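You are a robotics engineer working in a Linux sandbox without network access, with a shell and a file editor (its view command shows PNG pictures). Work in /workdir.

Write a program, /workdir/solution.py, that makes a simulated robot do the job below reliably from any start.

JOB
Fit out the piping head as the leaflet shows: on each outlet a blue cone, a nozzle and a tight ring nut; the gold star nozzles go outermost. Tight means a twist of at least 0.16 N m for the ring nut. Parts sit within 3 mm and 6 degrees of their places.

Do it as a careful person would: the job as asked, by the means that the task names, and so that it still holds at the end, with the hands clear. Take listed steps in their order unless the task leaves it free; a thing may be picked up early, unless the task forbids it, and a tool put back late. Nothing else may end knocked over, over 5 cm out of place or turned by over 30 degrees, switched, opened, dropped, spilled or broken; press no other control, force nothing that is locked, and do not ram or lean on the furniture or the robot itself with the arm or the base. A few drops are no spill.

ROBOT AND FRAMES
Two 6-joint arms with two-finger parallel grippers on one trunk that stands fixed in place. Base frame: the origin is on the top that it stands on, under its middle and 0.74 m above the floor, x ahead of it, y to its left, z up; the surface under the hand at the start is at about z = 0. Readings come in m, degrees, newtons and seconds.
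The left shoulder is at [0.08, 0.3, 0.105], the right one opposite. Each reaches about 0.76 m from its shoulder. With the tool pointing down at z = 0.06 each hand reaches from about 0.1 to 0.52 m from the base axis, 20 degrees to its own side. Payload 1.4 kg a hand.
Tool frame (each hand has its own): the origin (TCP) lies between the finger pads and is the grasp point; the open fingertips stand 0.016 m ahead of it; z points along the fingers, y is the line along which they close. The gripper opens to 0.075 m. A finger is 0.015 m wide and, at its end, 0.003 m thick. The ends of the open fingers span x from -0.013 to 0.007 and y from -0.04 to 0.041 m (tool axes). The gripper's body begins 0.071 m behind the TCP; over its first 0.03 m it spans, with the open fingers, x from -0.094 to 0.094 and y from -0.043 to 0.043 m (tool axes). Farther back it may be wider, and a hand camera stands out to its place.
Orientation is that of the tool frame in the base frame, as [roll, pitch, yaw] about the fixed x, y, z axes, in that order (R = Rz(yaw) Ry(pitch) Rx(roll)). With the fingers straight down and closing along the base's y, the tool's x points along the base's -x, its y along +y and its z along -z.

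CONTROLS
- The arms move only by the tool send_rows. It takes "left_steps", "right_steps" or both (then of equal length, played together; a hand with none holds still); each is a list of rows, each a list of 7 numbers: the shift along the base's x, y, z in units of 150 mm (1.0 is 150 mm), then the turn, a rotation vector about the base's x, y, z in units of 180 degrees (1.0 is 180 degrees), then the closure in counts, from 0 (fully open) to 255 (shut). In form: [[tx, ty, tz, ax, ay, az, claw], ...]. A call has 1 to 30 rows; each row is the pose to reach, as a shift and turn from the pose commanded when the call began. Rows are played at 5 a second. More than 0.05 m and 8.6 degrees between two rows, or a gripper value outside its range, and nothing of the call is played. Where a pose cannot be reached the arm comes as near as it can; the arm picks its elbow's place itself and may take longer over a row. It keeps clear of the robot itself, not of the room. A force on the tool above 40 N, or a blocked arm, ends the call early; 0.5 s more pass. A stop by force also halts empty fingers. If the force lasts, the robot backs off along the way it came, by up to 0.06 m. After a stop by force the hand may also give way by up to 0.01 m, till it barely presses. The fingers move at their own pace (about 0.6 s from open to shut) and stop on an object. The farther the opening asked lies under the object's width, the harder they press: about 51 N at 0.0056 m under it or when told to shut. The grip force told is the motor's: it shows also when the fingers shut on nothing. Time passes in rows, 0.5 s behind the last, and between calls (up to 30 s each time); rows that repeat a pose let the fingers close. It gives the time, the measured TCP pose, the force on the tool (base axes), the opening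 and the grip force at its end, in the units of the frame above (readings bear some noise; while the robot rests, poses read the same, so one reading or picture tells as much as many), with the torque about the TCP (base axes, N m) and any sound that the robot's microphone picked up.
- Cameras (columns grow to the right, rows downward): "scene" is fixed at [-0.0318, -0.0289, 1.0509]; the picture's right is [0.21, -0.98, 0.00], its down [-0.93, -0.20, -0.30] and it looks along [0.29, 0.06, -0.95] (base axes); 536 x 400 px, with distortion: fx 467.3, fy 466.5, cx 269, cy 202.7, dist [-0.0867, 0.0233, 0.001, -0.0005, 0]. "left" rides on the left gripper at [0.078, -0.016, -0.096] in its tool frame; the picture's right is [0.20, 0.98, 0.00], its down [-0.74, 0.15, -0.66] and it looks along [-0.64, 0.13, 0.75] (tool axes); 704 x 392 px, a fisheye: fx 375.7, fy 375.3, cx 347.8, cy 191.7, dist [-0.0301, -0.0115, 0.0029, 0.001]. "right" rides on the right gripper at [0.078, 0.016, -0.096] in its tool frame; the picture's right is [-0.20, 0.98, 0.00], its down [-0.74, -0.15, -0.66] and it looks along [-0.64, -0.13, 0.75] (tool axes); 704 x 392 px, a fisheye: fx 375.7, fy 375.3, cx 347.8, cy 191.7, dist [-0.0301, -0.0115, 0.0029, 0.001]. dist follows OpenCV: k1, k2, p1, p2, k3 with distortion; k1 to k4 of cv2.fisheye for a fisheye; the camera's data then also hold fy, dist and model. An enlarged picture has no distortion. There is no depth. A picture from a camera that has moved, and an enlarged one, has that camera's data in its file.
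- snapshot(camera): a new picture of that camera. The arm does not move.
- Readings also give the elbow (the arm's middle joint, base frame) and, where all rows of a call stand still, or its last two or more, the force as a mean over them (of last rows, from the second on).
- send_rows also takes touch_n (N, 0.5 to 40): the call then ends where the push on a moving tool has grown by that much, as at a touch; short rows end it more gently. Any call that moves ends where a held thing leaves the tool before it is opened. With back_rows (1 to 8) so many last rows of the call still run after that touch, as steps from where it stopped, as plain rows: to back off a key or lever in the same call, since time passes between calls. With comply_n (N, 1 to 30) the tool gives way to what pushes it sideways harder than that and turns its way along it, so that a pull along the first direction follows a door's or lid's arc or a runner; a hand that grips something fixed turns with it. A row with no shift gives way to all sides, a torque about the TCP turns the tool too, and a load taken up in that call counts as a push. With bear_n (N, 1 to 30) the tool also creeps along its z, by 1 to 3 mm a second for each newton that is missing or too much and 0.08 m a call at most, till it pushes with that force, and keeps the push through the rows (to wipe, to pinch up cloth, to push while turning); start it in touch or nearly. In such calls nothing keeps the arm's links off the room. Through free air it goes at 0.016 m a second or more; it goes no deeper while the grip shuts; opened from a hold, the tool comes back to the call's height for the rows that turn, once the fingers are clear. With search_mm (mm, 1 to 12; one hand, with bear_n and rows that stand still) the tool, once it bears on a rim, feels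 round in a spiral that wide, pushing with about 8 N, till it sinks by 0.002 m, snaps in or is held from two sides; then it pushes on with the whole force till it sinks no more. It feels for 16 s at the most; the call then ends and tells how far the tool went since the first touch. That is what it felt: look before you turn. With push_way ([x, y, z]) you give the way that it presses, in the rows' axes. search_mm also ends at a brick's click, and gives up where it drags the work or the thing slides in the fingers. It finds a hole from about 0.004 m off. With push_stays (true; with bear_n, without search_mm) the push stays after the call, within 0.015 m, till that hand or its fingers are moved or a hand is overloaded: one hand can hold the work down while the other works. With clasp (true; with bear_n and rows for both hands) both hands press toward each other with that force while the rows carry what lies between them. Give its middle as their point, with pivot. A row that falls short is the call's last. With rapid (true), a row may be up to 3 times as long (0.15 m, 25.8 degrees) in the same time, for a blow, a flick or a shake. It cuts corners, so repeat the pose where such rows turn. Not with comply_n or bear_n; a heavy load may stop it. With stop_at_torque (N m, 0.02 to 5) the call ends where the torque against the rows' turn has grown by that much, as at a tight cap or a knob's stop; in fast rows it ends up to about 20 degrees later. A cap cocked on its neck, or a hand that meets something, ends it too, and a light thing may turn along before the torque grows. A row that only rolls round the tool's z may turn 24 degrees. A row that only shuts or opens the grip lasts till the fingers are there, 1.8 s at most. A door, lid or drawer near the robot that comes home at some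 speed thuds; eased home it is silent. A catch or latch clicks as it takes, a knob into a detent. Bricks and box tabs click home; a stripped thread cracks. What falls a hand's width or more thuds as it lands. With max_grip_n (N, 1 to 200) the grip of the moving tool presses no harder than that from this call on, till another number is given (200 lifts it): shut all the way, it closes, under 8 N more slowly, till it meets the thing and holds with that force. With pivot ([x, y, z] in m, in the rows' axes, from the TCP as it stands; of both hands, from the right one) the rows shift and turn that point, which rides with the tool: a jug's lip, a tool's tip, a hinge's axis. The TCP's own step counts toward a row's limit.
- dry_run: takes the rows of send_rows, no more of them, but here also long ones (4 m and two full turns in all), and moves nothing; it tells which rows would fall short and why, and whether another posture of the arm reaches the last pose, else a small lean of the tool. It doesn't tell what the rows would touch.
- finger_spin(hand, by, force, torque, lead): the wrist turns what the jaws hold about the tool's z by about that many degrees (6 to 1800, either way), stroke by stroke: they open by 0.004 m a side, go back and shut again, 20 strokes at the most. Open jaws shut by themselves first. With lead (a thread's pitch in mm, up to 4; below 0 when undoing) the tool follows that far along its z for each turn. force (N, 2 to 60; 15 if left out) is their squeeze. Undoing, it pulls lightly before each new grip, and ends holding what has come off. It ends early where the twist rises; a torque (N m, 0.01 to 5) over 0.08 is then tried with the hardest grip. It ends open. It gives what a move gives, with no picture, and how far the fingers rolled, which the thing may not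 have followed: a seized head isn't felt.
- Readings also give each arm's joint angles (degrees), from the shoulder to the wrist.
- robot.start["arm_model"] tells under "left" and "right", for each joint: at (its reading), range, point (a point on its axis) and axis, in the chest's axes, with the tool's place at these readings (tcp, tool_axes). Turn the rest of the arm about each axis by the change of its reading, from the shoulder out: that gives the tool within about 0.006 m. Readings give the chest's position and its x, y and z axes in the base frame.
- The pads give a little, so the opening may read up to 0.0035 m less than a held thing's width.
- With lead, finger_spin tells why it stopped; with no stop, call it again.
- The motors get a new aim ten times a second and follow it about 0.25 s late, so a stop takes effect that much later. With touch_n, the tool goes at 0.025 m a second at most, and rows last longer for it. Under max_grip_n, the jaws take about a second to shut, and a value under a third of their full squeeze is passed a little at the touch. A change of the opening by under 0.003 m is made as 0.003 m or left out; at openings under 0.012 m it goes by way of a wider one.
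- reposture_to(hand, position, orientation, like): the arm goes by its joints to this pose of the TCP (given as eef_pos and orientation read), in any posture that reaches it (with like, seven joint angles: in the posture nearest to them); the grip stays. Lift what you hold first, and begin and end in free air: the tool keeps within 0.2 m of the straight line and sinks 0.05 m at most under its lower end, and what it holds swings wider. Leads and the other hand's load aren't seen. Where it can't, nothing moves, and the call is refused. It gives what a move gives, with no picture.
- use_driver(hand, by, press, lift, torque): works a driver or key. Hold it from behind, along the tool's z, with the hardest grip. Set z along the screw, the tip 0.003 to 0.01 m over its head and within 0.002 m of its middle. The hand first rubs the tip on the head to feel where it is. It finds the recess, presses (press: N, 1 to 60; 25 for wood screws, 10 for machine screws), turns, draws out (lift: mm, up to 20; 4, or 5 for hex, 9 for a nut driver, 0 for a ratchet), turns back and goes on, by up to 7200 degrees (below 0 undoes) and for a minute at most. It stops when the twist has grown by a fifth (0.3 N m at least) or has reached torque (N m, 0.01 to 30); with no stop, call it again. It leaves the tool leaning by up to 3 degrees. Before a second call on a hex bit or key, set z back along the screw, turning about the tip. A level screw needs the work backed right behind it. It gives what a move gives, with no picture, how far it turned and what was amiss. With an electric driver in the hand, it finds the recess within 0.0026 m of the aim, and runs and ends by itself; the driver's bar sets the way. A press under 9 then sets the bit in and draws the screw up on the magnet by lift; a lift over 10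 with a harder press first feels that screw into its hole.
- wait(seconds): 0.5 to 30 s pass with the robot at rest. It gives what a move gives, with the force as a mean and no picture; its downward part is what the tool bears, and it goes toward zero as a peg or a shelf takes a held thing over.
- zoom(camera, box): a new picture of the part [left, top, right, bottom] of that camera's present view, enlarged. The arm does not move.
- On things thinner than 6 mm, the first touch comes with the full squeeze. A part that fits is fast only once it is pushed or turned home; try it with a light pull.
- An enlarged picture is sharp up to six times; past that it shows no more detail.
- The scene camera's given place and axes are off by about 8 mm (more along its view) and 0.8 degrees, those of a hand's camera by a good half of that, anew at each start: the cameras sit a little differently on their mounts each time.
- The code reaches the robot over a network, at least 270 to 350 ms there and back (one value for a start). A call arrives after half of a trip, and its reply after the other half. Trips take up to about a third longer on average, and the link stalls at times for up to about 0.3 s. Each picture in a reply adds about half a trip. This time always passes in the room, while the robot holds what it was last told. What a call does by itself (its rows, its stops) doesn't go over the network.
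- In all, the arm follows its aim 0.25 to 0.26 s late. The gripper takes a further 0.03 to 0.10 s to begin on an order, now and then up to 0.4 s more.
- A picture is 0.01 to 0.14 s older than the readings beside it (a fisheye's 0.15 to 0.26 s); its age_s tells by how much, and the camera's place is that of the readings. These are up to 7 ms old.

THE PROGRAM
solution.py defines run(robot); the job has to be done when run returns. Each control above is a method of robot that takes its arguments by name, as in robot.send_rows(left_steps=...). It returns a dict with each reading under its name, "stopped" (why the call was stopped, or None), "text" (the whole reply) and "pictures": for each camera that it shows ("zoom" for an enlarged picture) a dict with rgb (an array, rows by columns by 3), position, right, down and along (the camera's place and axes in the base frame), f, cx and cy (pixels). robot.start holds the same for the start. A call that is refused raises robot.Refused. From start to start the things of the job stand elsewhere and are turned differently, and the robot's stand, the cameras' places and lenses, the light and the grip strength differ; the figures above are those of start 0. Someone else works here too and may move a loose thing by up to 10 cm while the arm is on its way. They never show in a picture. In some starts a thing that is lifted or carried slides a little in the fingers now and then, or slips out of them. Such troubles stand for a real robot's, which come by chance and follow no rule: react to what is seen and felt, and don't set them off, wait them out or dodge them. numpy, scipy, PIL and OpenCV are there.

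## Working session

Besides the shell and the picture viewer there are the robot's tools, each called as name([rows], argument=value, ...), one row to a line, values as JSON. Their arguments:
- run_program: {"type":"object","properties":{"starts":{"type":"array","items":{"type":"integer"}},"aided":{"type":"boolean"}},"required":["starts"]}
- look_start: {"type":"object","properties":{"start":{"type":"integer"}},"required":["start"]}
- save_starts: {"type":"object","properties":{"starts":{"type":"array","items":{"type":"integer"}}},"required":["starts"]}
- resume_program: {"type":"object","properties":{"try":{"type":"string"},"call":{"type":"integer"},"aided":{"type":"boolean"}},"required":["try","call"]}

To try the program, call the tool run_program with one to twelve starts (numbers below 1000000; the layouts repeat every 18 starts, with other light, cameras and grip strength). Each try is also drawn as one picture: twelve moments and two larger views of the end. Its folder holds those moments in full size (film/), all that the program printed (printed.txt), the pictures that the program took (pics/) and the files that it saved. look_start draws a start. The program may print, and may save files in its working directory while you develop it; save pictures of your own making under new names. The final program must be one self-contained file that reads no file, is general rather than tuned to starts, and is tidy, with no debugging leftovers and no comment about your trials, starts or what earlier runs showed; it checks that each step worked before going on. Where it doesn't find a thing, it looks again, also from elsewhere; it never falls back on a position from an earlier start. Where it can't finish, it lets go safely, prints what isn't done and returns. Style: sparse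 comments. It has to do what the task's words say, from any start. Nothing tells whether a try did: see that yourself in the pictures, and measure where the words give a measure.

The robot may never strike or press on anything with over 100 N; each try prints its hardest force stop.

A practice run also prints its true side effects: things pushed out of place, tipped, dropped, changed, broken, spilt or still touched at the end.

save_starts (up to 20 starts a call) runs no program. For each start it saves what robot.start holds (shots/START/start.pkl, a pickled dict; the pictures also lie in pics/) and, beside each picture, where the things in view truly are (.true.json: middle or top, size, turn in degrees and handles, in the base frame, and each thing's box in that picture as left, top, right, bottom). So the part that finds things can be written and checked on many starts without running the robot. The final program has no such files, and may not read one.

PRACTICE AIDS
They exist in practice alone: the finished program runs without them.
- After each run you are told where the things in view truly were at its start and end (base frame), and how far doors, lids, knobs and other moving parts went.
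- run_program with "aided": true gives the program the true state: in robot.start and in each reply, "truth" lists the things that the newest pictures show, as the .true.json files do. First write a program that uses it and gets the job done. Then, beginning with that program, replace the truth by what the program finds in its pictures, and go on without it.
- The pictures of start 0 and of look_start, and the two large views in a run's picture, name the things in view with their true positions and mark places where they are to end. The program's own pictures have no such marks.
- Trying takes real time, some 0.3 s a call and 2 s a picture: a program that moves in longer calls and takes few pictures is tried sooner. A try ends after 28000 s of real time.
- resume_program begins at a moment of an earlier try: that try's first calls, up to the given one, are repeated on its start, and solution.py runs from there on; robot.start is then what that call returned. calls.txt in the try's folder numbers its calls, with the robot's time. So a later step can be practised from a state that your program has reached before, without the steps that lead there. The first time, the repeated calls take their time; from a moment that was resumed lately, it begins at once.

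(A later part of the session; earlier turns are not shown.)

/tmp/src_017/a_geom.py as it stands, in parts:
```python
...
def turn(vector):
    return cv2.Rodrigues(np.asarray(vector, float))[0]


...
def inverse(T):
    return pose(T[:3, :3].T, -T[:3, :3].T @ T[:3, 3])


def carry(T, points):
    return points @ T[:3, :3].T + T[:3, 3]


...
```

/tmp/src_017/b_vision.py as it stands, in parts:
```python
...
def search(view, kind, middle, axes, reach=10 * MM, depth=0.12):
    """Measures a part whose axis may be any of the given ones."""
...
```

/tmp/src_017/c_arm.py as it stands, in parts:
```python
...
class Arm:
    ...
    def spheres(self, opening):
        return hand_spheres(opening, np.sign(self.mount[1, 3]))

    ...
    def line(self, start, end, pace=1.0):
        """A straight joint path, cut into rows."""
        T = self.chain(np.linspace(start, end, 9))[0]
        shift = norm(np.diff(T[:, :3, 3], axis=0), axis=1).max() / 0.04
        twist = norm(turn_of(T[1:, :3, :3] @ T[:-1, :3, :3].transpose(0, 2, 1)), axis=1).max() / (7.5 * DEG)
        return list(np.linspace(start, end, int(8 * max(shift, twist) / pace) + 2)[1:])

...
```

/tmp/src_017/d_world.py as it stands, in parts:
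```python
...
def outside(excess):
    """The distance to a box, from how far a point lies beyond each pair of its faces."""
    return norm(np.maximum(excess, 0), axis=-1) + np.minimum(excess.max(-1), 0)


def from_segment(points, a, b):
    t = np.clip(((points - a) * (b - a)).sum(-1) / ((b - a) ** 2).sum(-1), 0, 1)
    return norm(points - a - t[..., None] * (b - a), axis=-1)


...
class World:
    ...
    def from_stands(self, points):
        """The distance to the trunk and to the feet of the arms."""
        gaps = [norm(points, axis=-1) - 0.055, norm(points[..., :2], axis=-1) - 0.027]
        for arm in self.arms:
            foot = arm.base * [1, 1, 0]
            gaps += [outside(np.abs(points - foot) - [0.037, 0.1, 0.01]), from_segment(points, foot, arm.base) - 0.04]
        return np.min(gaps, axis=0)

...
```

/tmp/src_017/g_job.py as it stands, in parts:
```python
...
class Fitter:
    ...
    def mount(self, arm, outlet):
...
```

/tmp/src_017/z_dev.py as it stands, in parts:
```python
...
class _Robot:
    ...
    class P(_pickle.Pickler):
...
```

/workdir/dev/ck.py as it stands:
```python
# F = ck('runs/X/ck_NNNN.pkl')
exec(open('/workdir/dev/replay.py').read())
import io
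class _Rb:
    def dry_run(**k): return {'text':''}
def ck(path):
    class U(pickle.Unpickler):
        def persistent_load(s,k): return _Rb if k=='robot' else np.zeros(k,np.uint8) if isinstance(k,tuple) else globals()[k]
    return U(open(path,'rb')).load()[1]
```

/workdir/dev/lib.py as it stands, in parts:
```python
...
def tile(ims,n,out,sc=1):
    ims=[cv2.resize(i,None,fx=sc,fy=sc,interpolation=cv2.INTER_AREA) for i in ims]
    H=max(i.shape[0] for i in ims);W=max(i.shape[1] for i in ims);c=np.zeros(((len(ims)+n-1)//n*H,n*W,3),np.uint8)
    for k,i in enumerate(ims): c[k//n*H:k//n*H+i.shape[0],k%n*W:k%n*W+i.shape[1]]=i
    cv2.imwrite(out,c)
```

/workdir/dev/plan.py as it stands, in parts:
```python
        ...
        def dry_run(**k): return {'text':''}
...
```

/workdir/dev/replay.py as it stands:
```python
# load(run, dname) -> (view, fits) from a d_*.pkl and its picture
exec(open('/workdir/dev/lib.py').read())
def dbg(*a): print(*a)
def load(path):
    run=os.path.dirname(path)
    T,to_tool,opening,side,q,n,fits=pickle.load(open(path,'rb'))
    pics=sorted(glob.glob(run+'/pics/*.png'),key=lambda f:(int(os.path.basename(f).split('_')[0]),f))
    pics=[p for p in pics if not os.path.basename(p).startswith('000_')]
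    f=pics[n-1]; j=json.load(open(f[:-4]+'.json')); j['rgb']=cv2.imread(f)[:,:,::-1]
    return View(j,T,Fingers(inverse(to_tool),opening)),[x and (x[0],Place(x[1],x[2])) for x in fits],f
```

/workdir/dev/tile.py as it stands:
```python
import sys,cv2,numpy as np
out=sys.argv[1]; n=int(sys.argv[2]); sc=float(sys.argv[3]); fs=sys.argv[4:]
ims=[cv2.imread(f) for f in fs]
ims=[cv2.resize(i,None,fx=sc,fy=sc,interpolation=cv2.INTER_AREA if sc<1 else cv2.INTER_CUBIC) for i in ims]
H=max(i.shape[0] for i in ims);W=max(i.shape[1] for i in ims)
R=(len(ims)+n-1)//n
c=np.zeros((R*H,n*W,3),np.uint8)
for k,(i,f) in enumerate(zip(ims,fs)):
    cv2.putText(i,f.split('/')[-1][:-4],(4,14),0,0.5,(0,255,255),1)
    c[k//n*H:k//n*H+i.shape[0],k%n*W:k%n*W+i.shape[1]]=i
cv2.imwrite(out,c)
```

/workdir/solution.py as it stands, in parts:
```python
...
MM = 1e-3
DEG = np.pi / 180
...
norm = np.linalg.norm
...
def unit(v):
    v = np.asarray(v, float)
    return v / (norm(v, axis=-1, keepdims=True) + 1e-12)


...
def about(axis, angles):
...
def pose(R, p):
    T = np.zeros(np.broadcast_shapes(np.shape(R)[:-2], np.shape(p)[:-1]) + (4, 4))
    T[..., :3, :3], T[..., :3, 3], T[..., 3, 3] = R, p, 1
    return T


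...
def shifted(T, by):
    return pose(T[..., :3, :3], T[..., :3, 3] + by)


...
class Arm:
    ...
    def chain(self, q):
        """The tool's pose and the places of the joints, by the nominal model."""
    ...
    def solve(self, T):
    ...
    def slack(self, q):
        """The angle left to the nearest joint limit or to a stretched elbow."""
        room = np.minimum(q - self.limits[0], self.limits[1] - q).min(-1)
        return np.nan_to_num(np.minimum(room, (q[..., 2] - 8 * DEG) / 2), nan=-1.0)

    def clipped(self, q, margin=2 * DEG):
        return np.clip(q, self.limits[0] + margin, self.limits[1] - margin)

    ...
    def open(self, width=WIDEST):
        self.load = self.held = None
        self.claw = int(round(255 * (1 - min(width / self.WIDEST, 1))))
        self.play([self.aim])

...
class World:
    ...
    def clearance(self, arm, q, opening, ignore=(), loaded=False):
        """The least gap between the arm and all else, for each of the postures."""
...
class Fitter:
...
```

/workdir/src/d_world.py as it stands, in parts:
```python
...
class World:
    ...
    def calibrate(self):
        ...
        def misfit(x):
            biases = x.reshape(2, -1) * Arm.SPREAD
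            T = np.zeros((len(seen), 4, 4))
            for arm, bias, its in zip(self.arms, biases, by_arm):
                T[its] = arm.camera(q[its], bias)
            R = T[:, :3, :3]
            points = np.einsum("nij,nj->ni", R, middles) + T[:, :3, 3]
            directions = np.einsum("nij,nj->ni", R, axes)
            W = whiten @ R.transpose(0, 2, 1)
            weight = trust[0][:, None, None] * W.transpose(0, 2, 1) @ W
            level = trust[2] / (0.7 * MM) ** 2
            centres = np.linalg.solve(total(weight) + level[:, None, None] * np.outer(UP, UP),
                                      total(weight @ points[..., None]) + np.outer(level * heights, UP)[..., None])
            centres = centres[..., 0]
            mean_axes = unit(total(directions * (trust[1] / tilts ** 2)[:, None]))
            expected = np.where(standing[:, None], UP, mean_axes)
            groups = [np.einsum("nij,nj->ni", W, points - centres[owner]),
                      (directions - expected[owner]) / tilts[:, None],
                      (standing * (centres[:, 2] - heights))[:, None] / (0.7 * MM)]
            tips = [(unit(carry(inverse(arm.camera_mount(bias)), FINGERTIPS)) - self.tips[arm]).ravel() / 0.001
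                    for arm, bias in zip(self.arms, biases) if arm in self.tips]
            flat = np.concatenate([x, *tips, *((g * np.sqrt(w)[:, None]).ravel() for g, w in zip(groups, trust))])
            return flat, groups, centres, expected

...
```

```bash
cd /workdir && python3 dev/tile.py /tmp/m.png 3 0.7 runs/017_start26/d_0197_locate.jpg runs/017_start26/d_0220_locate.jpg runs/017_start26/d_0189_locate.jpg runs/017_start26/d_0212_seek.jpg runs/017_start26/d_0044_survey03.jpg runs/017_start26/d_0044_survey09.jpg
```

```text
(no output)
```

View /tmp/m.png

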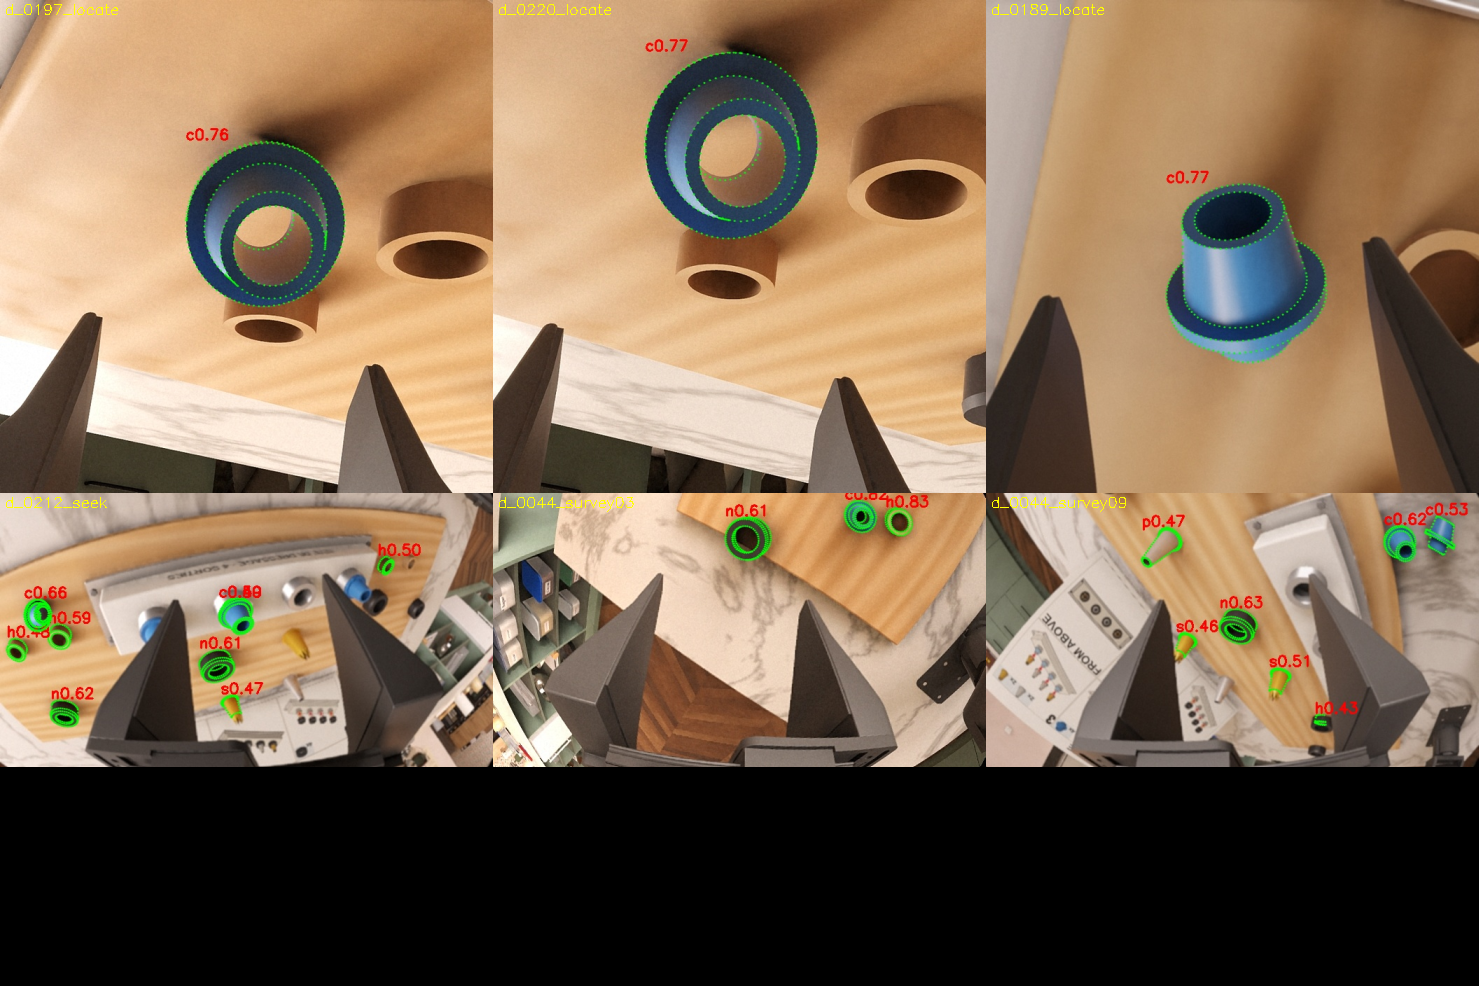

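```bash
cd /workdir && ls dev /tmp/*.py | tr '\n' ' ' && grep -l "probe" dev/*.py /tmp/*.py | head; for f in $(grep -l "probe.pkl" dev/*.py /tmp/*.py | grep -v sol_ | head -3); do echo "## $f"; head -c 2500 $f; done
```

```text
/tmp/e1.py /tmp/e2.py /tmp/probe.py /tmp/sol_016.py /tmp/sol_017.py /tmp/t.py /tmp/t1.py  dev: alldet.py an1.py an2.py body.py build.py cal.py ck.py det.pkl det.py ed.py evalfit.py hand.py k0.py lib.py mont.py plan.py plot.py replay.py shapefit.py src_v1 sum.py tile.py x1.py x2.py dev/body.py
## dev/body.py
exec(open('/workdir/dev/plan.py').read().split("if __name__")[0])
import re,collections
F=build(17);W=F.world;arm=F.arms[1]
out=pickle.load(open('/workdir/runs/014_start17/probe.pkl','rb'))
FREE=[];HIT=[];why=collections.Counter()
for own,path,text in out:
    m=re.search(r'\(row (\d+): ([^;]*);',text)
    why[own,m and m[2][:50],m and int(m[1])<8]+=1
    if not m: FREE.append((own,path[-1]))
    elif 'meet' in m[2] and int(m[1])>7:
        k=int(m[1])-1;HIT.append((own,(path[k]+path[k-1])/2,m[2]))
```

```bash
cd /workdir && cat dev/build.py && cat > dev/probe2.py <<'EOF'

def run(robot):
    import time
    t0=time.time(); F=Fitter(robot); W=F.world
    W.from_furniture=lambda p: np.full(p.shape[:-1],1.0)
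    rng=np.random.default_rng(int(abs(robot.start["left_eef_pos"][0])*1e6)+int(abs(robot.start["right_eef_pos"][1])*1e4))
    out=[]
    while time.time()-t0<600:
        arm=F.arms[rng.integers(2)]; n=400
        opening=rng.choice([0.02,0.044,0.058,0.075]); arm.claw=int(round(255*(1-opening/0.075)))
        c=arm.base*[1,1,0] if rng.random()<0.75 else np.zeros(3)
        a=rng.uniform(-2.1,2.1,n); r=rng.uniform(0.04,0.2,n)
        p=c+np.c_[r*np.cos(a),r*np.sin(a),rng.uniform(0.015,0.14,n)]
        R=Rotation.from_rotvec(np.c_[rng.normal(0,0.3,(n,2)),np.zeros(n)]).as_matrix()@about(2,rng.uniform(0,6.3,n))@about(1,np.pi)
        q=arm.solve(pose(R,p)); q=q[arm.slack(q)>3*DEG]
        g=W.clearance(arm,q,opening); q=q[(g>-22*MM)&(g<-10*MM)][:6]
        for inner in q:
            T=arm.chain(inner)[0]
            ways=unit(rng.normal(0,1,(60,3)))
            qs=arm.solve(shifted(T,0.04*ways)); qs=qs[arm.slack(qs)>3*DEG]
            if not len(qs): continue
            gs=W.clearance(arm,qs,opening); outer=qs[gs.argmax()]
            if gs.max()<14*MM: continue
            far=arm.clipped(outer+np.array([0,0.1,-0.6,0,0,0]))
            path=np.vstack([np.linspace(arm.aim,far,3)[1:],np.linspace(far,outer,3)[1:],np.linspace(outer,inner,27)[1:]])
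            rows=np.array(arm.rows(path))
            for b,row in zip(rows[:,3:6],rows[1:,3:6]):
                if norm(row-b)>1: row-=2*unit(row)
            try: text=robot.dry_run(**{arm.side+"_steps":rows.tolist()})["text"]
            except robot.Refused as e: continue
            out.append((arm.side,opening,path,text[-400:]))
    _pickle.dump((out,[(a.base,a.mount) for a in F.arms]),open("probe.pkl","wb")); print(len(out))
EOF
python3 dev/build.py && cat dev/probe2.py >> solution.py
```

```text
import sys,glob,base64,zlib
final='final' in sys.argv
s=''.join(open(f).read() for f in sorted(glob.glob('/workdir/src/[a-y]_*.py')))
if final: s=''.join(l for l in s.splitlines(True) if not l.rstrip().endswith('#dbg')).rstrip()+'\n'
else: s+=''.join(open(f).read() if f.endswith('.py') else 'RESUME=%r\n'%base64.b85encode(zlib.compress(open(f,'rb').read())) for f in sys.argv[1:])+open('/workdir/src/z_dev.py').read()
compile(s,'solution.py','exec');open('/workdir/solution.py','w').write(s);print(len(s.splitlines()),'lines')
2031 lines
```

run_program(starts=[0,3,9], aided=true)

```text
start 0: the program ran to its end; ended at 341 s after 1027 calls; force stops 0; side effects: none; picture: runs/018_start0/film.png
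truly, at the start (base frame, m): piping head middle [0.26, 0.03, 0.036], turned -90.0 degrees; blue cone middle [0.169, 0.074, 0.015], turned -112.0 degrees; star nozzle middle [0.472, -0.021, 0.035], turned 142.0 degrees; blue cone middle [0.164, 0.235, 0.015], turned 96.0 degrees; plain nozzle middle [0.405, -0.038, 0.035], turned 112.0 degrees; blue cone middle [0.161, -0.053, 0.015], turned -108.0 degrees; plain nozzle middle [0.409, 0.062, 0.035], turned -160.0 degrees; blue cone middle [0.26, -0.296, 0.027], turned 7.0 degrees; star nozzle middle [0.477, 0.069, 0.035], turned -116.0 degrees; ring nut middle [0.407, 0.34, 0.021], turned 89.0 degrees; ring nut middle [0.472, 0.183, 0.021], turned -147.0 degrees; ring nut middle [0.442, -0.099, 0.021], turned 108.0 degrees; ring nut middle [0.321, -0.328, 0.021], turned -169.0 degrees; nozzle board middle [0.335, 0.03, 0.011], turned -90.0 degrees; piping head leaflet middle [0.616, 0.003, 0.133], turned -90.0 degrees
truly, at the end (base frame, m): piping head middle [0.26, 0.03, 0.036], turned -90.0 degrees; blue cone middle [0.169, 0.074, 0.015], turned -112.0 degrees; star nozzle middle [0.472, -0.021, 0.035], turned 142.0 degrees; blue cone middle [0.164, 0.235, 0.015], turned 96.0 degrees; plain nozzle middle [0.405, -0.038, 0.035], turned 112.0 degrees; blue cone middle [0.161, -0.053, 0.015], turned -108.0 degrees; plain nozzle middle [0.409, 0.062, 0.035], turned -160.0 degrees; blue cone middle [0.26, -0.296, 0.027], turned 7.0 degrees; star nozzle middle [0.477, 0.069, 0.035], turned -116.0 degrees; ring nut middle [0.407, 0.34, 0.021], turned 89.0 degrees; ring nut middle [0.472, 0.183, 0.021], turned -147.0 degrees; ring nut middle [0.442, -0.099, 0.021], turned 108.0 degrees; ring nut middle [0.321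, -0.328, 0.021], turned -169.0 degrees; nozzle board middle [0.335, 0.03, 0.011], turned -90.0 degrees; piping head leaflet middle [0.616, 0.003, 0.133], turned -90.0 degrees
1027

start 3: the program ran to its end; ended at 367 s after 946 calls; force stops 0; side effects: none; picture: runs/018_start3/film.png
truly, at the start (base frame, m): piping head middle [0.201, 0.056, 0.036], turned -91.0 degrees; blue cone middle [0.186, 0.421, 0.027], turned -169.0 degrees; star nozzle middle [0.404, 0.227, 0.035], turned -45.0 degrees; blue cone middle [0.13, 0.16, 0.027], turned -175.0 degrees; plain nozzle middle [0.377, -0.108, 0.035], turned -176.0 degrees; blue cone middle [0.215, -0.281, 0.027], turned 95.0 degrees; plain nozzle middle [0.323, 0.047, 0.035], turned 45.0 degrees; blue cone middle [0.103, -0.127, 0.015], turned 54.0 degrees; star nozzle middle [0.419, 0.145, 0.035], turned -32.0 degrees; ring nut middle [0.349, 0.413, 0.021], turned 101.0 degrees; ring nut middle [0.339, 0.244, 0.021], turned 76.0 degrees; ring nut middle [0.418, -0.039, 0.021], turned 84.0 degrees; ring nut middle [0.33, -0.292, 0.021], turned -64.0 degrees; nozzle board middle [0.276, 0.055, 0.011], turned -91.0 degrees; piping head leaflet middle [0.565, 0.03, 0.133], turned -90.0 degrees
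truly, at the end (base frame, m): piping head middle [0.201, 0.056, 0.036], turned -91.0 degrees; blue cone middle [0.186, 0.421, 0.027], turned -169.0 degrees; star nozzle middle [0.404, 0.227, 0.035], turned -45.0 degrees; blue cone middle [0.13, 0.16, 0.027], turned -175.0 degrees; plain nozzle middle [0.377, -0.108, 0.035], turned -176.0 degrees; blue cone middle [0.215, -0.281, 0.027], turned 95.0 degrees; plain nozzle middle [0.323, 0.047, 0.035], turned 45.0 degrees; blue cone middle [0.103, -0.127, 0.015], turned 54.0 degrees; star nozzle middle [0.419, 0.145, 0.035], turned -32.0 degrees; ring nut middle [0.349, 0.413, 0.021], turned 101.0 degrees; ring nut middle [0.339, 0.244, 0.021], turned 76.0 degrees; ring nut middle [0.418, -0.039, 0.021], turned 84.0 degrees; ring nut middle [0.33, -0.292, 0.021], turned -64.0 degrees; nozzle board middle [0.276, 0.055, 0.011], turned -91.0 degrees; piping head leaflet middle [0.565, 0.03, 0.133], turned -90.0 degrees
946

start 9: the program ran to its end; ended at 346 s after 982 calls; force stops 0; side effects: none; picture: runs/018_start9/film.png
truly, at the start (base frame, m): piping head middle [0.26, -0.02, 0.036], turned -90.0 degrees; blue cone middle [0.254, 0.325, 0.027], turned 121.0 degrees; star nozzle middle [0.428, 0.19, 0.035], turned 32.0 degrees; blue cone middle [0.186, 0.024, 0.027], turned -91.0 degrees; plain nozzle middle [0.381, -0.122, 0.035], turned 122.0 degrees; blue cone middle [0.163, -0.198, 0.015], turned -79.0 degrees; plain nozzle middle [0.464, -0.231, 0.035], turned -150.0 degrees; blue cone middle [0.255, -0.332, 0.027], turned -95.0 degrees; star nozzle middle [0.454, 0.111, 0.035], turned 155.0 degrees; ring nut middle [0.459, 0.252, 0.021], turned -81.0 degrees; ring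 nut middle [0.449, -0.013, 0.021], turned -16.0 degrees; ring nut middle [0.474, -0.12, 0.021], turned -143.0 degrees; ring nut middle [0.435, -0.314, 0.021], turned 71.0 degrees; nozzle board middle [0.335, -0.02, 0.011], turned -90.0 degrees; piping head leaflet middle [0.615, -0.02, 0.133], turned -90.0 degrees
truly, at the end (base frame, m): piping head middle [0.26, -0.02, 0.036], turned -90.0 degrees; blue cone middle [0.254, 0.325, 0.027], turned 121.0 degrees; star nozzle middle [0.428, 0.19, 0.035], turned 32.0 degrees; blue cone middle [0.186, 0.024, 0.027], turned -91.0 degrees; plain nozzle middle [0.381, -0.122, 0.035], turned 122.0 degrees; blue cone middle [0.163, -0.198, 0.015], turned -79.0 degrees; plain nozzle middle [0.464, -0.231, 0.035], turned -150.0 degrees; blue cone middle [0.255, -0.332, 0.027], turned -95.0 degrees; star nozzle middle [0.454, 0.111, 0.035], turned 155.0 degrees; ring nut middle [0.459, 0.252, 0.021], turned -81.0 degrees; ring nut middle [0.449, -0.013, 0.021], turned -16.0 degrees; ring nut middle [0.474, -0.12, 0.021], turned -143.0 degrees; ring nut middle [0.435, -0.314, 0.021], turned 71.0 degrees; nozzle board middle [0.335, -0.02, 0.011], turned -90.0 degrees; piping head leaflet middle [0.615, -0.02, 0.133], turned -90.0 degrees
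982
```

```bash
cd /workdir && cp /tmp/sol_017.py solution.py
```

```text
(no output)
```

```bash
cd /workdir && cat > dev/body2.py <<'EOF'
exec(open('/workdir/dev/ck.py').read())
import collections
F=ck('/workdir/runs/017_start22/ck_0044.pkl');W=F.world
for a in F.arms: a.bias[:]=0
W.things=[];W.outlets=[];W.head=None;W.from_furniture=lambda p: np.full(p.shape[:-1],1.0)
ARM={a.side:a for a in F.arms}
HIT=[];FREE=[];why=collections.Counter()
for k,s in enumerate((0,3,9)):
    out,geo=pickle.load(open(f'/workdir/runs/018_start{s}/probe.pkl','rb'))
    for side,op,path,text in out:
        m=re.search(r'\(row (\d+): ([^;]*);',text)
        why[m and m[2][:50],m and int(m[1])<6]+=1
        if not m: FREE.append((side,op,path[-1],k))
        elif 'meet' in m[2] and int(m[1])>5:
            i=int(m[1])-1;HIT.append((side,op,(path[i]+path[i-1])/2,k,m[2]))
EOF
cat > /tmp/t2.py <<'EOF'
exec(open('/workdir/dev/body2.py').read())
print(why); print(geo[0][0],geo[0][1][:3,3])
rows=[]
for side,op,q,k,txt in HIT:
    a=ARM[side];T,j=a.chain(q);S=a.spheres(op);P=carry(T,S[:,:3])
    g=np.array([from_segment(P,j[0],j[1])-.034,norm(P-j[0],axis=1)-.047,W.from_stands(P)])-S[:,3]
    b,h=np.unravel_index(g.argmin(),g.shape); own=norm(T[:2,3]-a.base[:2])<norm(T[:2,3])
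    rows.append((own,b,min(h,15),W.clearance(a,q,op)[0]/MM,k))
rows=np.array(rows,float)
for key in sorted({tuple(r[:3]) for r in rows}):
    v=rows[(rows[:,:3]==key).all(1),3]
    if len(v)>5: print(np.array(key,int),len(v),np.percentile(v,[0,10,50,90,100]))
EOF
python3 /tmp/t2.py
```

```text
Counter({("the arm would meet the robot's body", False): 1694, ("the arm would meet the robot's body", True): 983, (None, None): 237, ('the arm would meet the other arm', True): 36, ('joint 4 at its end (1 is at the shoulder)', True): 3, ('joint 6 at its end (1 is at the shoulder)', True): 2})
[0.06 0.3  0.11] [ 0.08 -0.02 -0.1 ]
[ 0  1 12] 25 [-10.01  -8.75  -4.45   3.47   5.28]
[ 0  1 15] 17 [-9.14 -4.49  3.27 16.31 16.82]
[0 2 2] 7 [-18.35 -17.44  14.84  17.25  17.46]
[0 2 6] 6 [-20.73 -16.04  -5.6    5.23   6.16]
[0 2 8] 9 [-11.79 -11.26  -7.05   6.15   7.2 ]
[ 0  2 10] 6 [-16.17 -15.11  -9.6   -4.37  -3.15]
[ 0  2 12] 13 [-20.76 -11.94  -4.84  -0.18   1.16]
[ 0  2 15] 100 [-16.52 -10.26   1.8   12.61  18.85]
[ 1  0 12] 378 [-12.46  -8.62  -2.57   8.11  21.64]
[1 1 0] 24 [-12.68  -9.25   8.29  18.65  22.45]
[1 1 2] 42 [-15.36  -9.28   7.23  19.12  23.12]
[1 1 3] 7 [-10.74  -4.59   3.01  15.13  16.54]
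[1 1 5] 12 [-0.65  1.15 15.01 20.76 21.66]
[1 1 6] 7 [-8.83 -4.52  6.95 18.86 22.28]
[1 1 8] 7 [ 0.87  2.34 12.13 20.3  20.98]
[ 1  1 10] 8 [-13.84 -13.8   -8.89   9.95  12.1 ]
[ 1  1 12] 224 [-11.84  -9.33  -3.62   6.98  17.09]
[ 1  1 15] 751 [-14.87  -1.83   6.18  15.43  30.21]
[ 1  2 15] 18 [-11.21  -6.83   0.97  13.36  19.16]
```

```bash
cd /workdir && cat > /tmp/t2.py <<'EOF'
exec(open('/workdir/dev/body2.py').read())
rows=[];pts=[]
for side,op,q,k,txt in HIT:
    a=ARM[side];T,j=a.chain(q);S=a.spheres(.075);P=carry(T,S[:,:3])
    g=np.array([from_segment(P,j[0],j[1])-.034,norm(P-j[0],axis=1)-.047,W.from_stands(P)])-S[:,3]
    b,h=np.unravel_index(g.argmin(),g.shape); own=norm(T[:2,3]-a.base[:2])<norm(T[:2,3])
    rows.append((own,b,min(h,15),op/MM*(h>14),W.clearance(a,q,.075)[0]/MM,k))
    U=pose(about(2,q[0])@about(1,q[1]),j[0]); H=pose(about(2,q[0]),j[0])
    if own: pts.append((h,*carry(inverse(U),P[h])/MM,*carry(inverse(H),P[h])/MM,q[5]/DEG*a.outward,a.outward,k))
rows=np.array(rows,float)
for key in sorted({tuple(r[:4]) for r in rows}):
    v=rows[(rows[:,:4]==key).all(1),4]
    if len(v)>5: print(np.array(key,int),len(v),np.percentile(v,[0,10,50,90,100]))
pts=np.array(pts); print(collections.Counter(pts[:,0].astype(int).tolist()))
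ims=[]
for sel in (pts[:,0]==12,pts[:,0]>14):
  for i,j in ((1,2),(1,3),(4,6)):
    im=np.full((500,500,3),255,np.uint8)
    for t in range(-100,101,20):
        c=(0,0,0) if t==0 else (220,220,220); cv2.line(im,(200+int(t*2.5),0),(200+int(t*2.5),500),c); cv2.line(im,(0,250-int(t*2.5)),(500,250-int(t*2.5)),c)
    for p in pts[sel]: cv2.circle(im,(200+int(p[i]*2.5),250-int(p[j]*2.5)),2,(255,0,0) if p[8]>0 else (0,0,255),-1)
    ims.append(im)
tile(ims,3,'/tmp/m.png')
EOF
python3 /tmp/t2.py
```

```text
[ 0  1 12  0] 25 [-10.01  -8.75  -4.45   3.47   5.28]
[ 0  1 15 44] 11 [-14.63 -10.87  -1.17   9.84  22.72]
[ 0  1 15 75] 8 [-9.14 -7.26 -1.79  2.25  3.31]
[ 0  2 12  0] 12 [-20.76 -12.08  -5.21  -0.92  -0.07]
[ 0  2 15 20] 27 [-36.78 -25.26  -5.29   4.95  13.99]
[ 0  2 15 44] 26 [-27.32 -19.58  -5.01   2.39  10.76]
[ 0  2 15 58] 46 [-20.26 -13.62  -1.18   8.75  11.26]
[ 0  2 15 75] 31 [-16.46 -12.48  -2.03   6.32  12.2 ]
[ 1  0 12  0] 360 [-12.46  -8.7   -3.14   7.27  21.64]
[1 1 0 0] 6 [-12.68 -12.26  -7.64  -2.    -0.49]
[1 1 2 0] 8 [-15.36 -14.15  -2.91   8.29   9.3 ]
[ 1  1 10  0] 8 [-13.84 -13.8   -8.89   9.95  12.1 ]
[ 1  1 12  0] 220 [-11.84  -9.35  -3.76   4.63  17.09]
[ 1  1 15 20] 135 [-13.9   -7.07   0.24   4.55  16.91]
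[ 1  1 15 44] 232 [-16.36  -3.42   0.17   4.12  13.59]
[ 1  1 15 58] 201 [-16.82  -4.75   0.09   3.47  16.56]
[ 1  1 15 75] 289 [-14.87  -3.12   0.6    6.18  23.31]
[ 1  2 15 44] 6 [-6.47 -4.95  1.57  5.87  7.53]
[ 1  2 15 75] 6 [-11.21 -10.17  -4.43   6.84  12.98]
Counter({12: 581, 71: 74, 63: 62, 72: 57, 55: 57, 64: 52, 56: 42, 39: 40, 48: 37, 47: 35, 73: 30, 40: 28, 74: 24, 75: 22, 78: 22, 70: 21, 31: 21, 32: 19, 66: 18, 62: 17, 77: 16, 76: 15, 69: 15, 23: 13, 61: 12, 53: 11, 65: 11, 10: 11, 68: 10, 60: 10, 2: 8, 67: 7, 16: 7, 58: 7, 54: 7, 59: 7, 52: 6, 57: 6, 0: 6, 51: 6, 24: 6, 50: 4, 42: 4, 13: 3, 46: 3, 43: 3, 44: 2, 22: 2, 15: 2, 41: 1, 25: 1, 34: 1, 49: 1, 20: 1, 45: 1, 21: 1, 6: 1})
```

View /tmp/m.png

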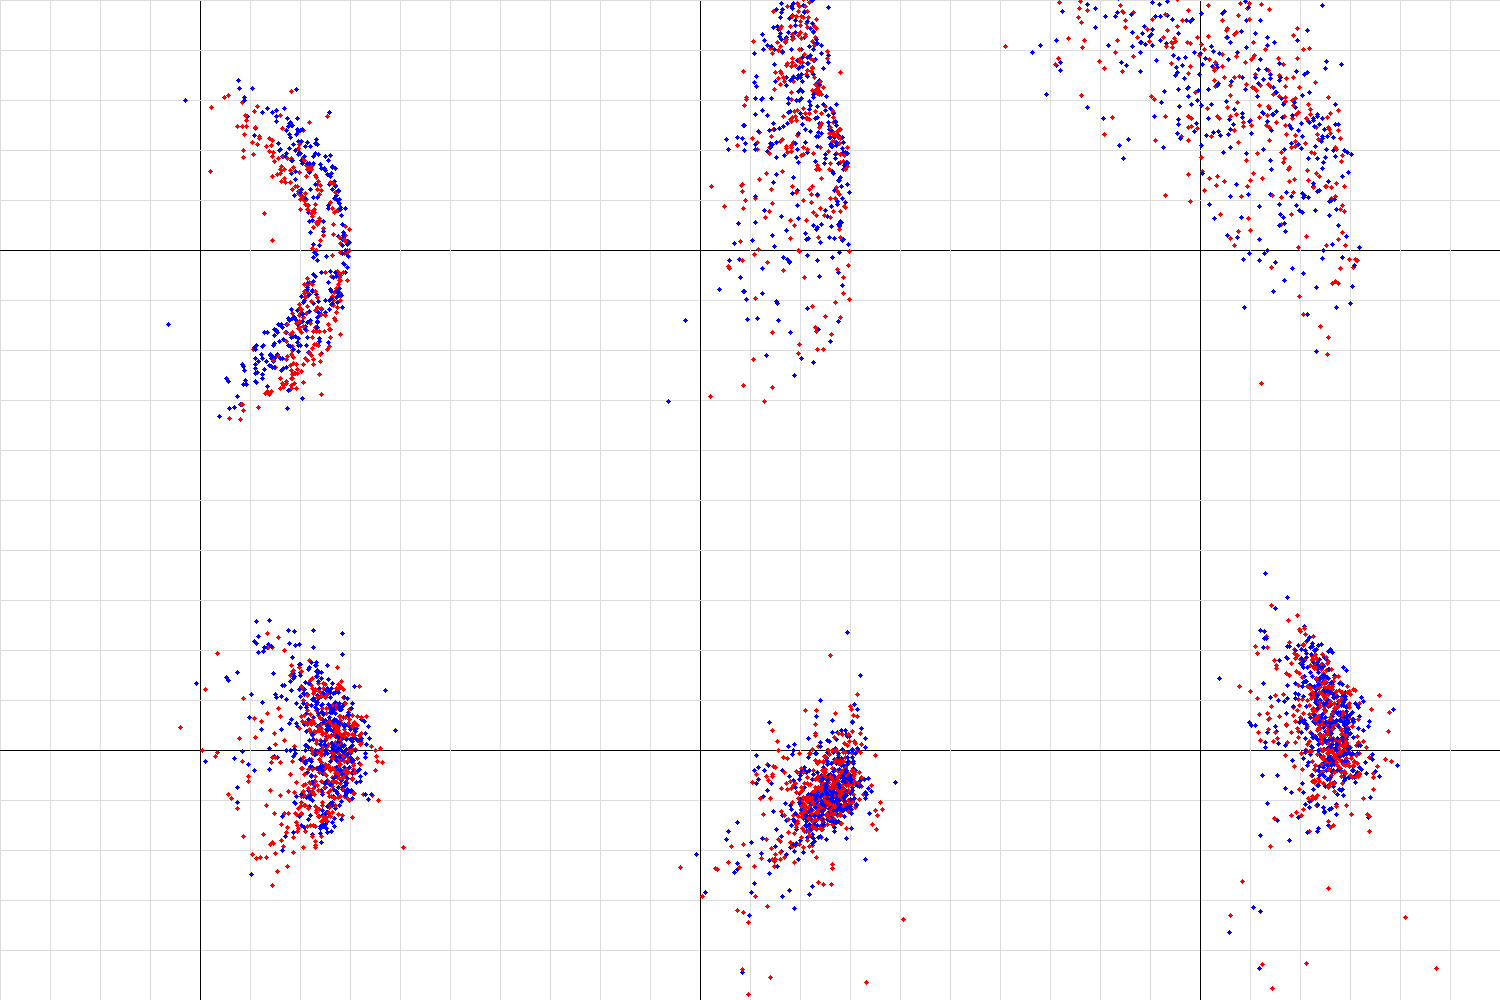

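```bash
cd /workdir && cat > /tmp/t3.py <<'EOF'
exec(open('/workdir/dev/body2.py').read())
from scipy.optimize import least_squares
def rel(data):
    U=[];H=[];cs=[];keep=[];cam=[]
    for n,(side,op,q,*_) in enumerate(data):
        a=ARM[side];T,j=a.chain(q)
        S=a.spheres(.075);P=carry(T,S[:,:3])
        if (W.from_stands(P)-S[:,3]).min()<0.004 or norm(P[:,:2],axis=1).min()<0.09: continue
        U.append(inverse(pose(about(2,q[0])@about(1,q[1]),j[0]))@T); H.append(inverse(pose(about(2,q[0]),j[0]))@T); cs.append(np.sign(a.mount[1,3])); keep.append(n)
        cam.append((from_segment(P,j[0],j[1])-S[:,3]).argmin() in (12,13,14))
    U=np.array(U);H=np.array(H);U[:,:3,3]/=MM;H[:,:3,3]/=MM
    return U,H,np.array(cs),np.array(cam),np.array(keep)
U,H,cs,cam,keep=rel(HIT); Uf,Hf,csf,camf,_=rel(FREE)
print(len(U),cam.sum(),len(Uf),camf.sum())
def boxgap(x,U,cs):
    # camera box vs upper-arm capsule + shoulder capsule
    c=x[:3];R=turn(x[3:6]);half=np.abs(x[6:9])
    pts=np.r_[np.linspace([x[9],0,x[10]],[x[11],0,200],60),np.linspace([x[12],-x[13],x[14]],[x[12],x[13],x[14]],9)]
    rad=np.r_[np.full(60,x[15]),np.full(9,x[16])]
    P=np.einsum('npj,njk->npk',pts-U[:,None,:3,3],U[:,:3,:3]);P[...,1]*=cs[:,None]
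    return (outside(np.abs((P-c)@R)-half)-rad).min(1)
rng=np.random.default_rng(0);best=None
for i in range(8):
    x0=np.r_[86,16,-106,0,-0.7,0.2,15,15,15,0,0,0,0,15,0,30,40]+rng.normal(0,1,17)*np.r_[[3]*3,[.3]*3,[3]*11]*(i>0)
    s=least_squares(lambda x:np.r_[boxgap(x,U[cam],cs[cam]),np.minimum(boxgap(x,Uf[camf],csf[camf]),0)],x0,loss='soft_l1',f_scale=1,max_nfev=40)
    print(round(s.cost),s.x)
    if best is None or s.cost<best.cost: best=s
r=boxgap(best.x,U[cam],cs[cam]);print(np.percentile(r,[0,2,10,25,50,75,90,98,100]))
for k in range(3):
  for c in (1,-1):
    m=(np.array([HIT[i][3] for i in keep])[cam]==k)&(cs[cam]==c); print(k,c,np.percentile(r[m],[10,50,90]))
pickle.dump((U,H,cs,cam,Uf,Hf,csf,camf,best.x),open('/tmp/body.pkl','wb'))
EOF
time python3 /tmp/t3.py
```

```text
1464 632 9 2
1322 [  44.93   12.8  -128.35   -0.22   -0.85    0.53    7.83    4.88   -8.33   66.22   10.73   38.24   28.65   -0.      2.58   28.09   44.31]
1501 [  72.71   15.88 -116.37   -0.17   -0.3     0.47   12.7     7.03    7.62    7.09    0.9   -13.96   12.95   -0.27   33.53   49.62   46.32]
1389 [  55.48   14.24 -124.11   -0.18   -0.75    0.6     8.96    6.17    8.47   49.33    8.7    21.9    18.31    0.2     1.87   32.95   46.54]
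1211 [  29.06   10.61 -136.25   -0.09   -1.08    0.33    9.31    4.68    9.36   88.91   15.16   58.98   50.07   -0.01    4.43   20.46   35.81]
1361 [  51.83   13.62 -125.82   -0.16   -0.77    0.58    9.65    6.56    8.6    55.21    9.32   27.58   23.11   -0.09    3.44   30.22   43.92]
1393 [  55.9    14.21 -123.99   -0.17   -0.75    0.59    9.27    6.2     8.44   48.29    8.48   20.78   18.19    0.29    2.53   33.35   46.47]
1316 [  45.24   12.72 -128.41   -0.2    -0.83    0.55    9.22    6.14    8.71   65.94   10.44   37.91   30.62    0.03    3.81   26.65   41.52]
1377 [  52.18   13.44 -125.75   -0.16   -0.75    0.57   10.53    6.65    8.59   53.73    7.99   26.43   19.34   -0.27    5.95   30.63   45.3 ]
[-7.97 -5.93 -3.74 -1.81 -0.06  1.87  3.86 11.91 16.75]
0 1 [-3.13 -0.15  3.39]
0 -1 [-3.5   0.36  4.26]
1 1 [-4.2  -0.52  3.35]
1 -1 [-3.88 -0.38  2.29]
2 1 [-4.13 -0.14  3.52]
2 -1 [-3.37  0.94  6.27]
real	1m1.194s
user	1m16.752s
sys	0m7.559s
```

```bash
cd /workdir && cat > /tmp/t4.py <<'EOF'
exec(open('/workdir/dev/lib.py').read())
from scipy.optimize import least_squares
U,H,cs,cam,Uf,Hf,csf,camf,_=pickle.load(open('/tmp/body.pkl','rb'))
U=U[cam];cs=cs[cam]
C=np.einsum('nij,nj->ni',U[:,:3,:3],np.c_[0*cs+86,16*cs,0*cs-106])+U[:,:3,3]
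# direction from camera to the arm axis in tool frame
A=np.c_[0*cs,0*cs,np.maximum(C[:,2],0)];d=A-C;r=norm(d,axis=1);dt=np.einsum('nj,njk->nk',unit(d),U[:,:3,:3]);dt[:,1]*=cs
az=np.degrees(np.arctan2(dt[:,1],dt[:,0]));el=np.degrees(np.arcsin(dt[:,2]));ph=np.degrees(np.arctan2(C[:,1],C[:,0]))
def plot(x,y,c,xr,yr,name):
    im=np.full((450,700,3),255,np.uint8);col=cv2.applyColorMap(np.clip((c-np.percentile(c,3))/np.ptp(np.percentile(c,[3,97]))*255,0,255).astype(np.uint8),cv2.COLORMAP_JET)[:,0]
    X=lambda v:int((v-xr[0])/(xr[1]-xr[0])*700);Y=lambda v:int(450-(v-yr[0])/(yr[1]-yr[0])*450)
    for t in np.linspace(*xr,11): cv2.line(im,(X(t),0),(X(t),450),(225,)*3);cv2.putText(im,'%d'%t,(X(t),445),0,.4,(0,0,0))
    for t in np.linspace(*yr,9): cv2.line(im,(0,Y(t)),(700,Y(t)),(225,)*3);cv2.putText(im,'%d'%t,(0,Y(t)),0,.4,(0,0,0))
    for a,b,k in zip(x,y,col): cv2.circle(im,(X(a),Y(b)),3,k.tolist(),-1)
    cv2.putText(im,name,(60,20),0,.6,(0,0,0));return im
hi=C[:,2]>85
tile([plot(C[:,2],r,az,(-50,200),(35,75),'r vs z, col az'),plot(az[hi],r[hi],el[hi],(-150,150),(35,75),'high: r vs az, col el'),plot(az[C[:,2]<45],r[C[:,2]<45],C[C[:,2]<45,2],(-150,150),(35,75),'low: r vs az col z'),plot(ph,r,C[:,2],(-100,100),(35,75),'r vs ph col z')],2,'/tmp/m.png')
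EOF
python3 /tmp/t4.py
```

```text
(no output)
```

View /tmp/m.png

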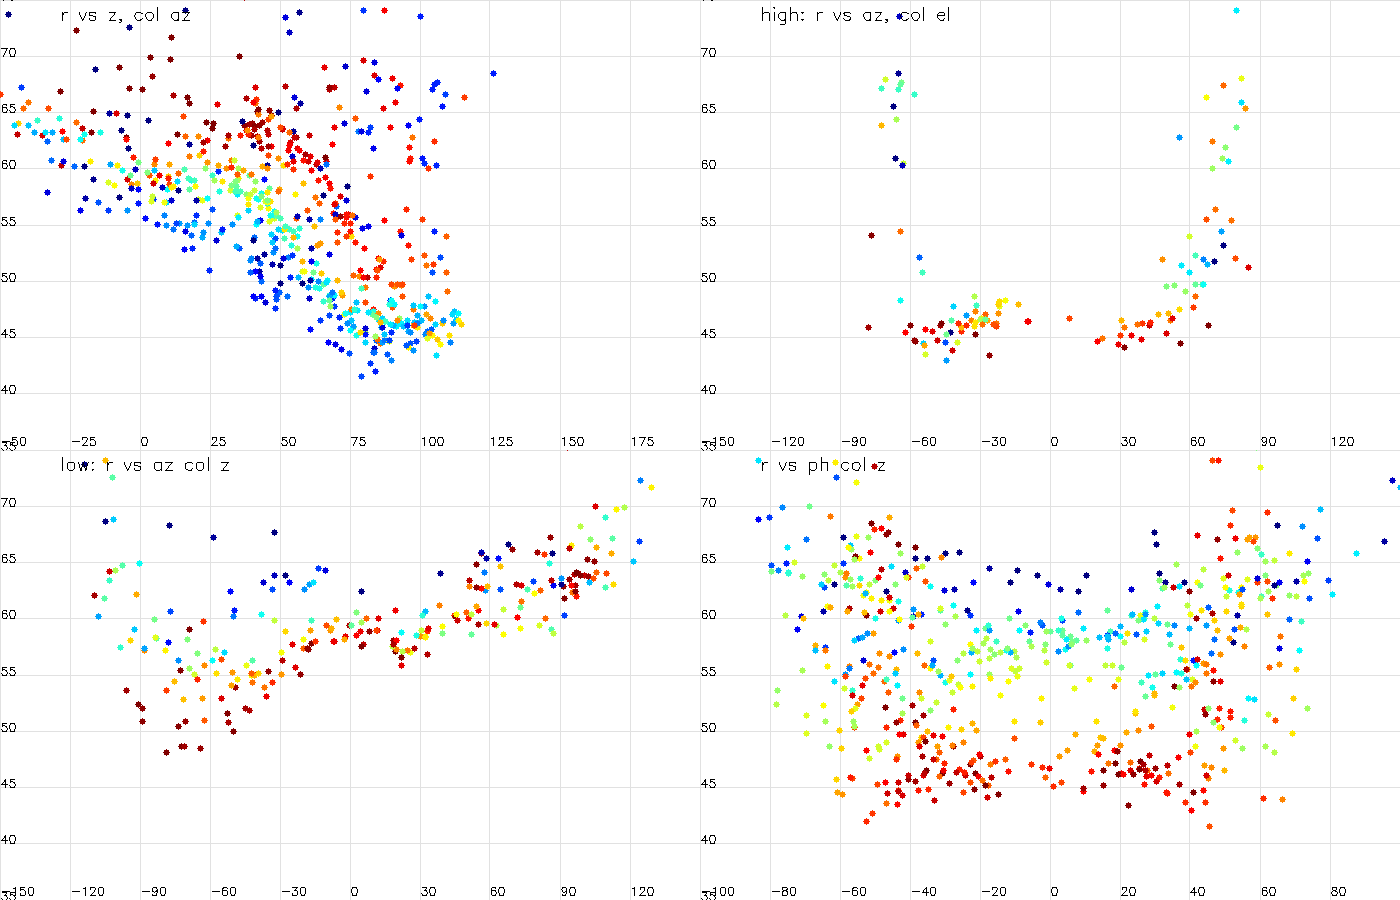

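```bash
cd /workdir && cat > /tmp/t5.py <<'EOF'
exec(open('/workdir/dev/lib.py').read())
from scipy.optimize import least_squares
np.set_printoptions(precision=0)
U,H,cs,cam,Uf,Hf,csf,camf,_=pickle.load(open('/tmp/body.pkl','rb'))
def segseg(p1,q1,p2,q2):
    d1=q1-p1;d2=q2-p2;r=p1-p2;dot=lambda a,b:(a*b).sum(-1)
    a=dot(d1,d1)+1e-9;e=dot(d2,d2)+1e-9;f=dot(d2,r);c=dot(d1,r);b=dot(d1,d2)
    s=np.clip((b*f-c*e)/(a*e-b*b+1e-9),0,1);t=np.clip((b*s+f)/e,0,1);s=np.clip((b*t-c)/a,0,1)
    return norm(r+s[...,None]*d1-t[...,None]*d2,axis=-1)
one=np.array([(84,12,-106,88,20,-106,19),(70,13,-118,0,3,-122,9),(-44,0,-125,-44,0,-166,33)],float)
two=np.array([(-10,0,-92,-10,28,-92,21),(-84,0,-92,-84,28,-92,21),(-20,41,-2,-76,50,-63,8),(-76,50,-63,-86,52,-80,13),(-6,50,-70,-80,50,-70,13),(3,40,10,-5,48,-60,6)],float)
body=np.array([(0,0,0,0,0,35,38),(0,0,35,0,0,250,26),(0,-10,0,0,10,0,42),(-20,0,-60,-20,0,-20,40)],float)
x0=np.r_[one.ravel(),two.ravel(),body.ravel()]
def gaps(x):
    t=x.reshape(-1,7);h=np.r_[t[:9],t[3:9]*[1,-1,1,1,-1,1,1]];b=t[9:]
    E=np.tile(h[:,:6].reshape(1,-1,3),(len(U),1,1));E[...,1]*=cs[:,None]
    out=[]
    for T,bb in ((U,b[:3]),(H,b[3:])):
        P=(E@T[:,:3,:3].transpose(0,2,1)+T[:,None,:3,3]).reshape(len(U),-1,1,2,3)
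        out.append(segseg(P[...,0,:],P[...,1,:],bb[:,:3],bb[:,3:6])-h[:,6:]-bb[:,6])
    return np.concatenate(out,2)
s=least_squares(lambda x:np.r_[gaps(x).min((1,2)),(x-x0)*np.tile([.1]*6+[.3],13)],x0,loss='soft_l1',f_scale=1,max_nfev=35)
print(s.cost);print(s.x.reshape(-1,7));g=gaps(s.x);r=g.min((1,2));np.set_printoptions(precision=1)
print(np.percentile(r,[0,2,10,25,50,75,90,98,100]),np.percentile(r[cam],[0,2,10,25,50,75,90,98,100]))
print(np.bincount(g.reshape(len(g),-1).argmin(1),minlength=60).reshape(15,4).T)
EOF
time python3 /tmp/t5.py
```

```text
1801.284933489898
[[  60.   15. -126.   49.   16. -117.   16.]
 [  51.   17. -122.   18.    4. -141.   17.]
 [ -50.   17. -130.  -25.  -15. -171.   16.]
 [ -22.    3.  -90.  -24.   28.  -91.   21.]
 [ -84.    0.  -92.  -57.   24. -101.   20.]
 [  -9.   31.  -50.  -70.   40.  -80.    8.]
 [ -78.   45.  -85.  -80.   42.  -97.    7.]
 [  -8.   45.  -91.  -73.   44.  -94.    6.]
 [  -7.   24.  -10.   -7.   44.  -81.    5.]
 [  49.   -0.    7.   52.   -0.   48.   21.]
 [  52.    1.   36.   42.   -1.  251.   13.]
 [  36.   -1.   -3.   45.    1.   12.   27.]
 [   7.    8.  -63.  -20.   -7.  -22.   40.]]
[-19.5  -4.1  -1.7  -0.9  -0.    0.9   2.4  11.3  22.5] [-6.2 -4.4 -2.3 -1.2  0.   1.   2.3 10.3 22.5]
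[[266  59   6   0   0  38  19  46  70   2   0  35   9  50  90]
 [122  11   0   0   0   0   0   0   0   0   0   0   0   0   0]
 [ 62  51  12  11   7  35  17  91  64  15   6  51  12 107  92]
 [  0   0   0   0   0   0   0   0   3   0   0   0   1   0   4]]
real	0m50.656s
user	0m44.251s
sys	0m9.449s
```

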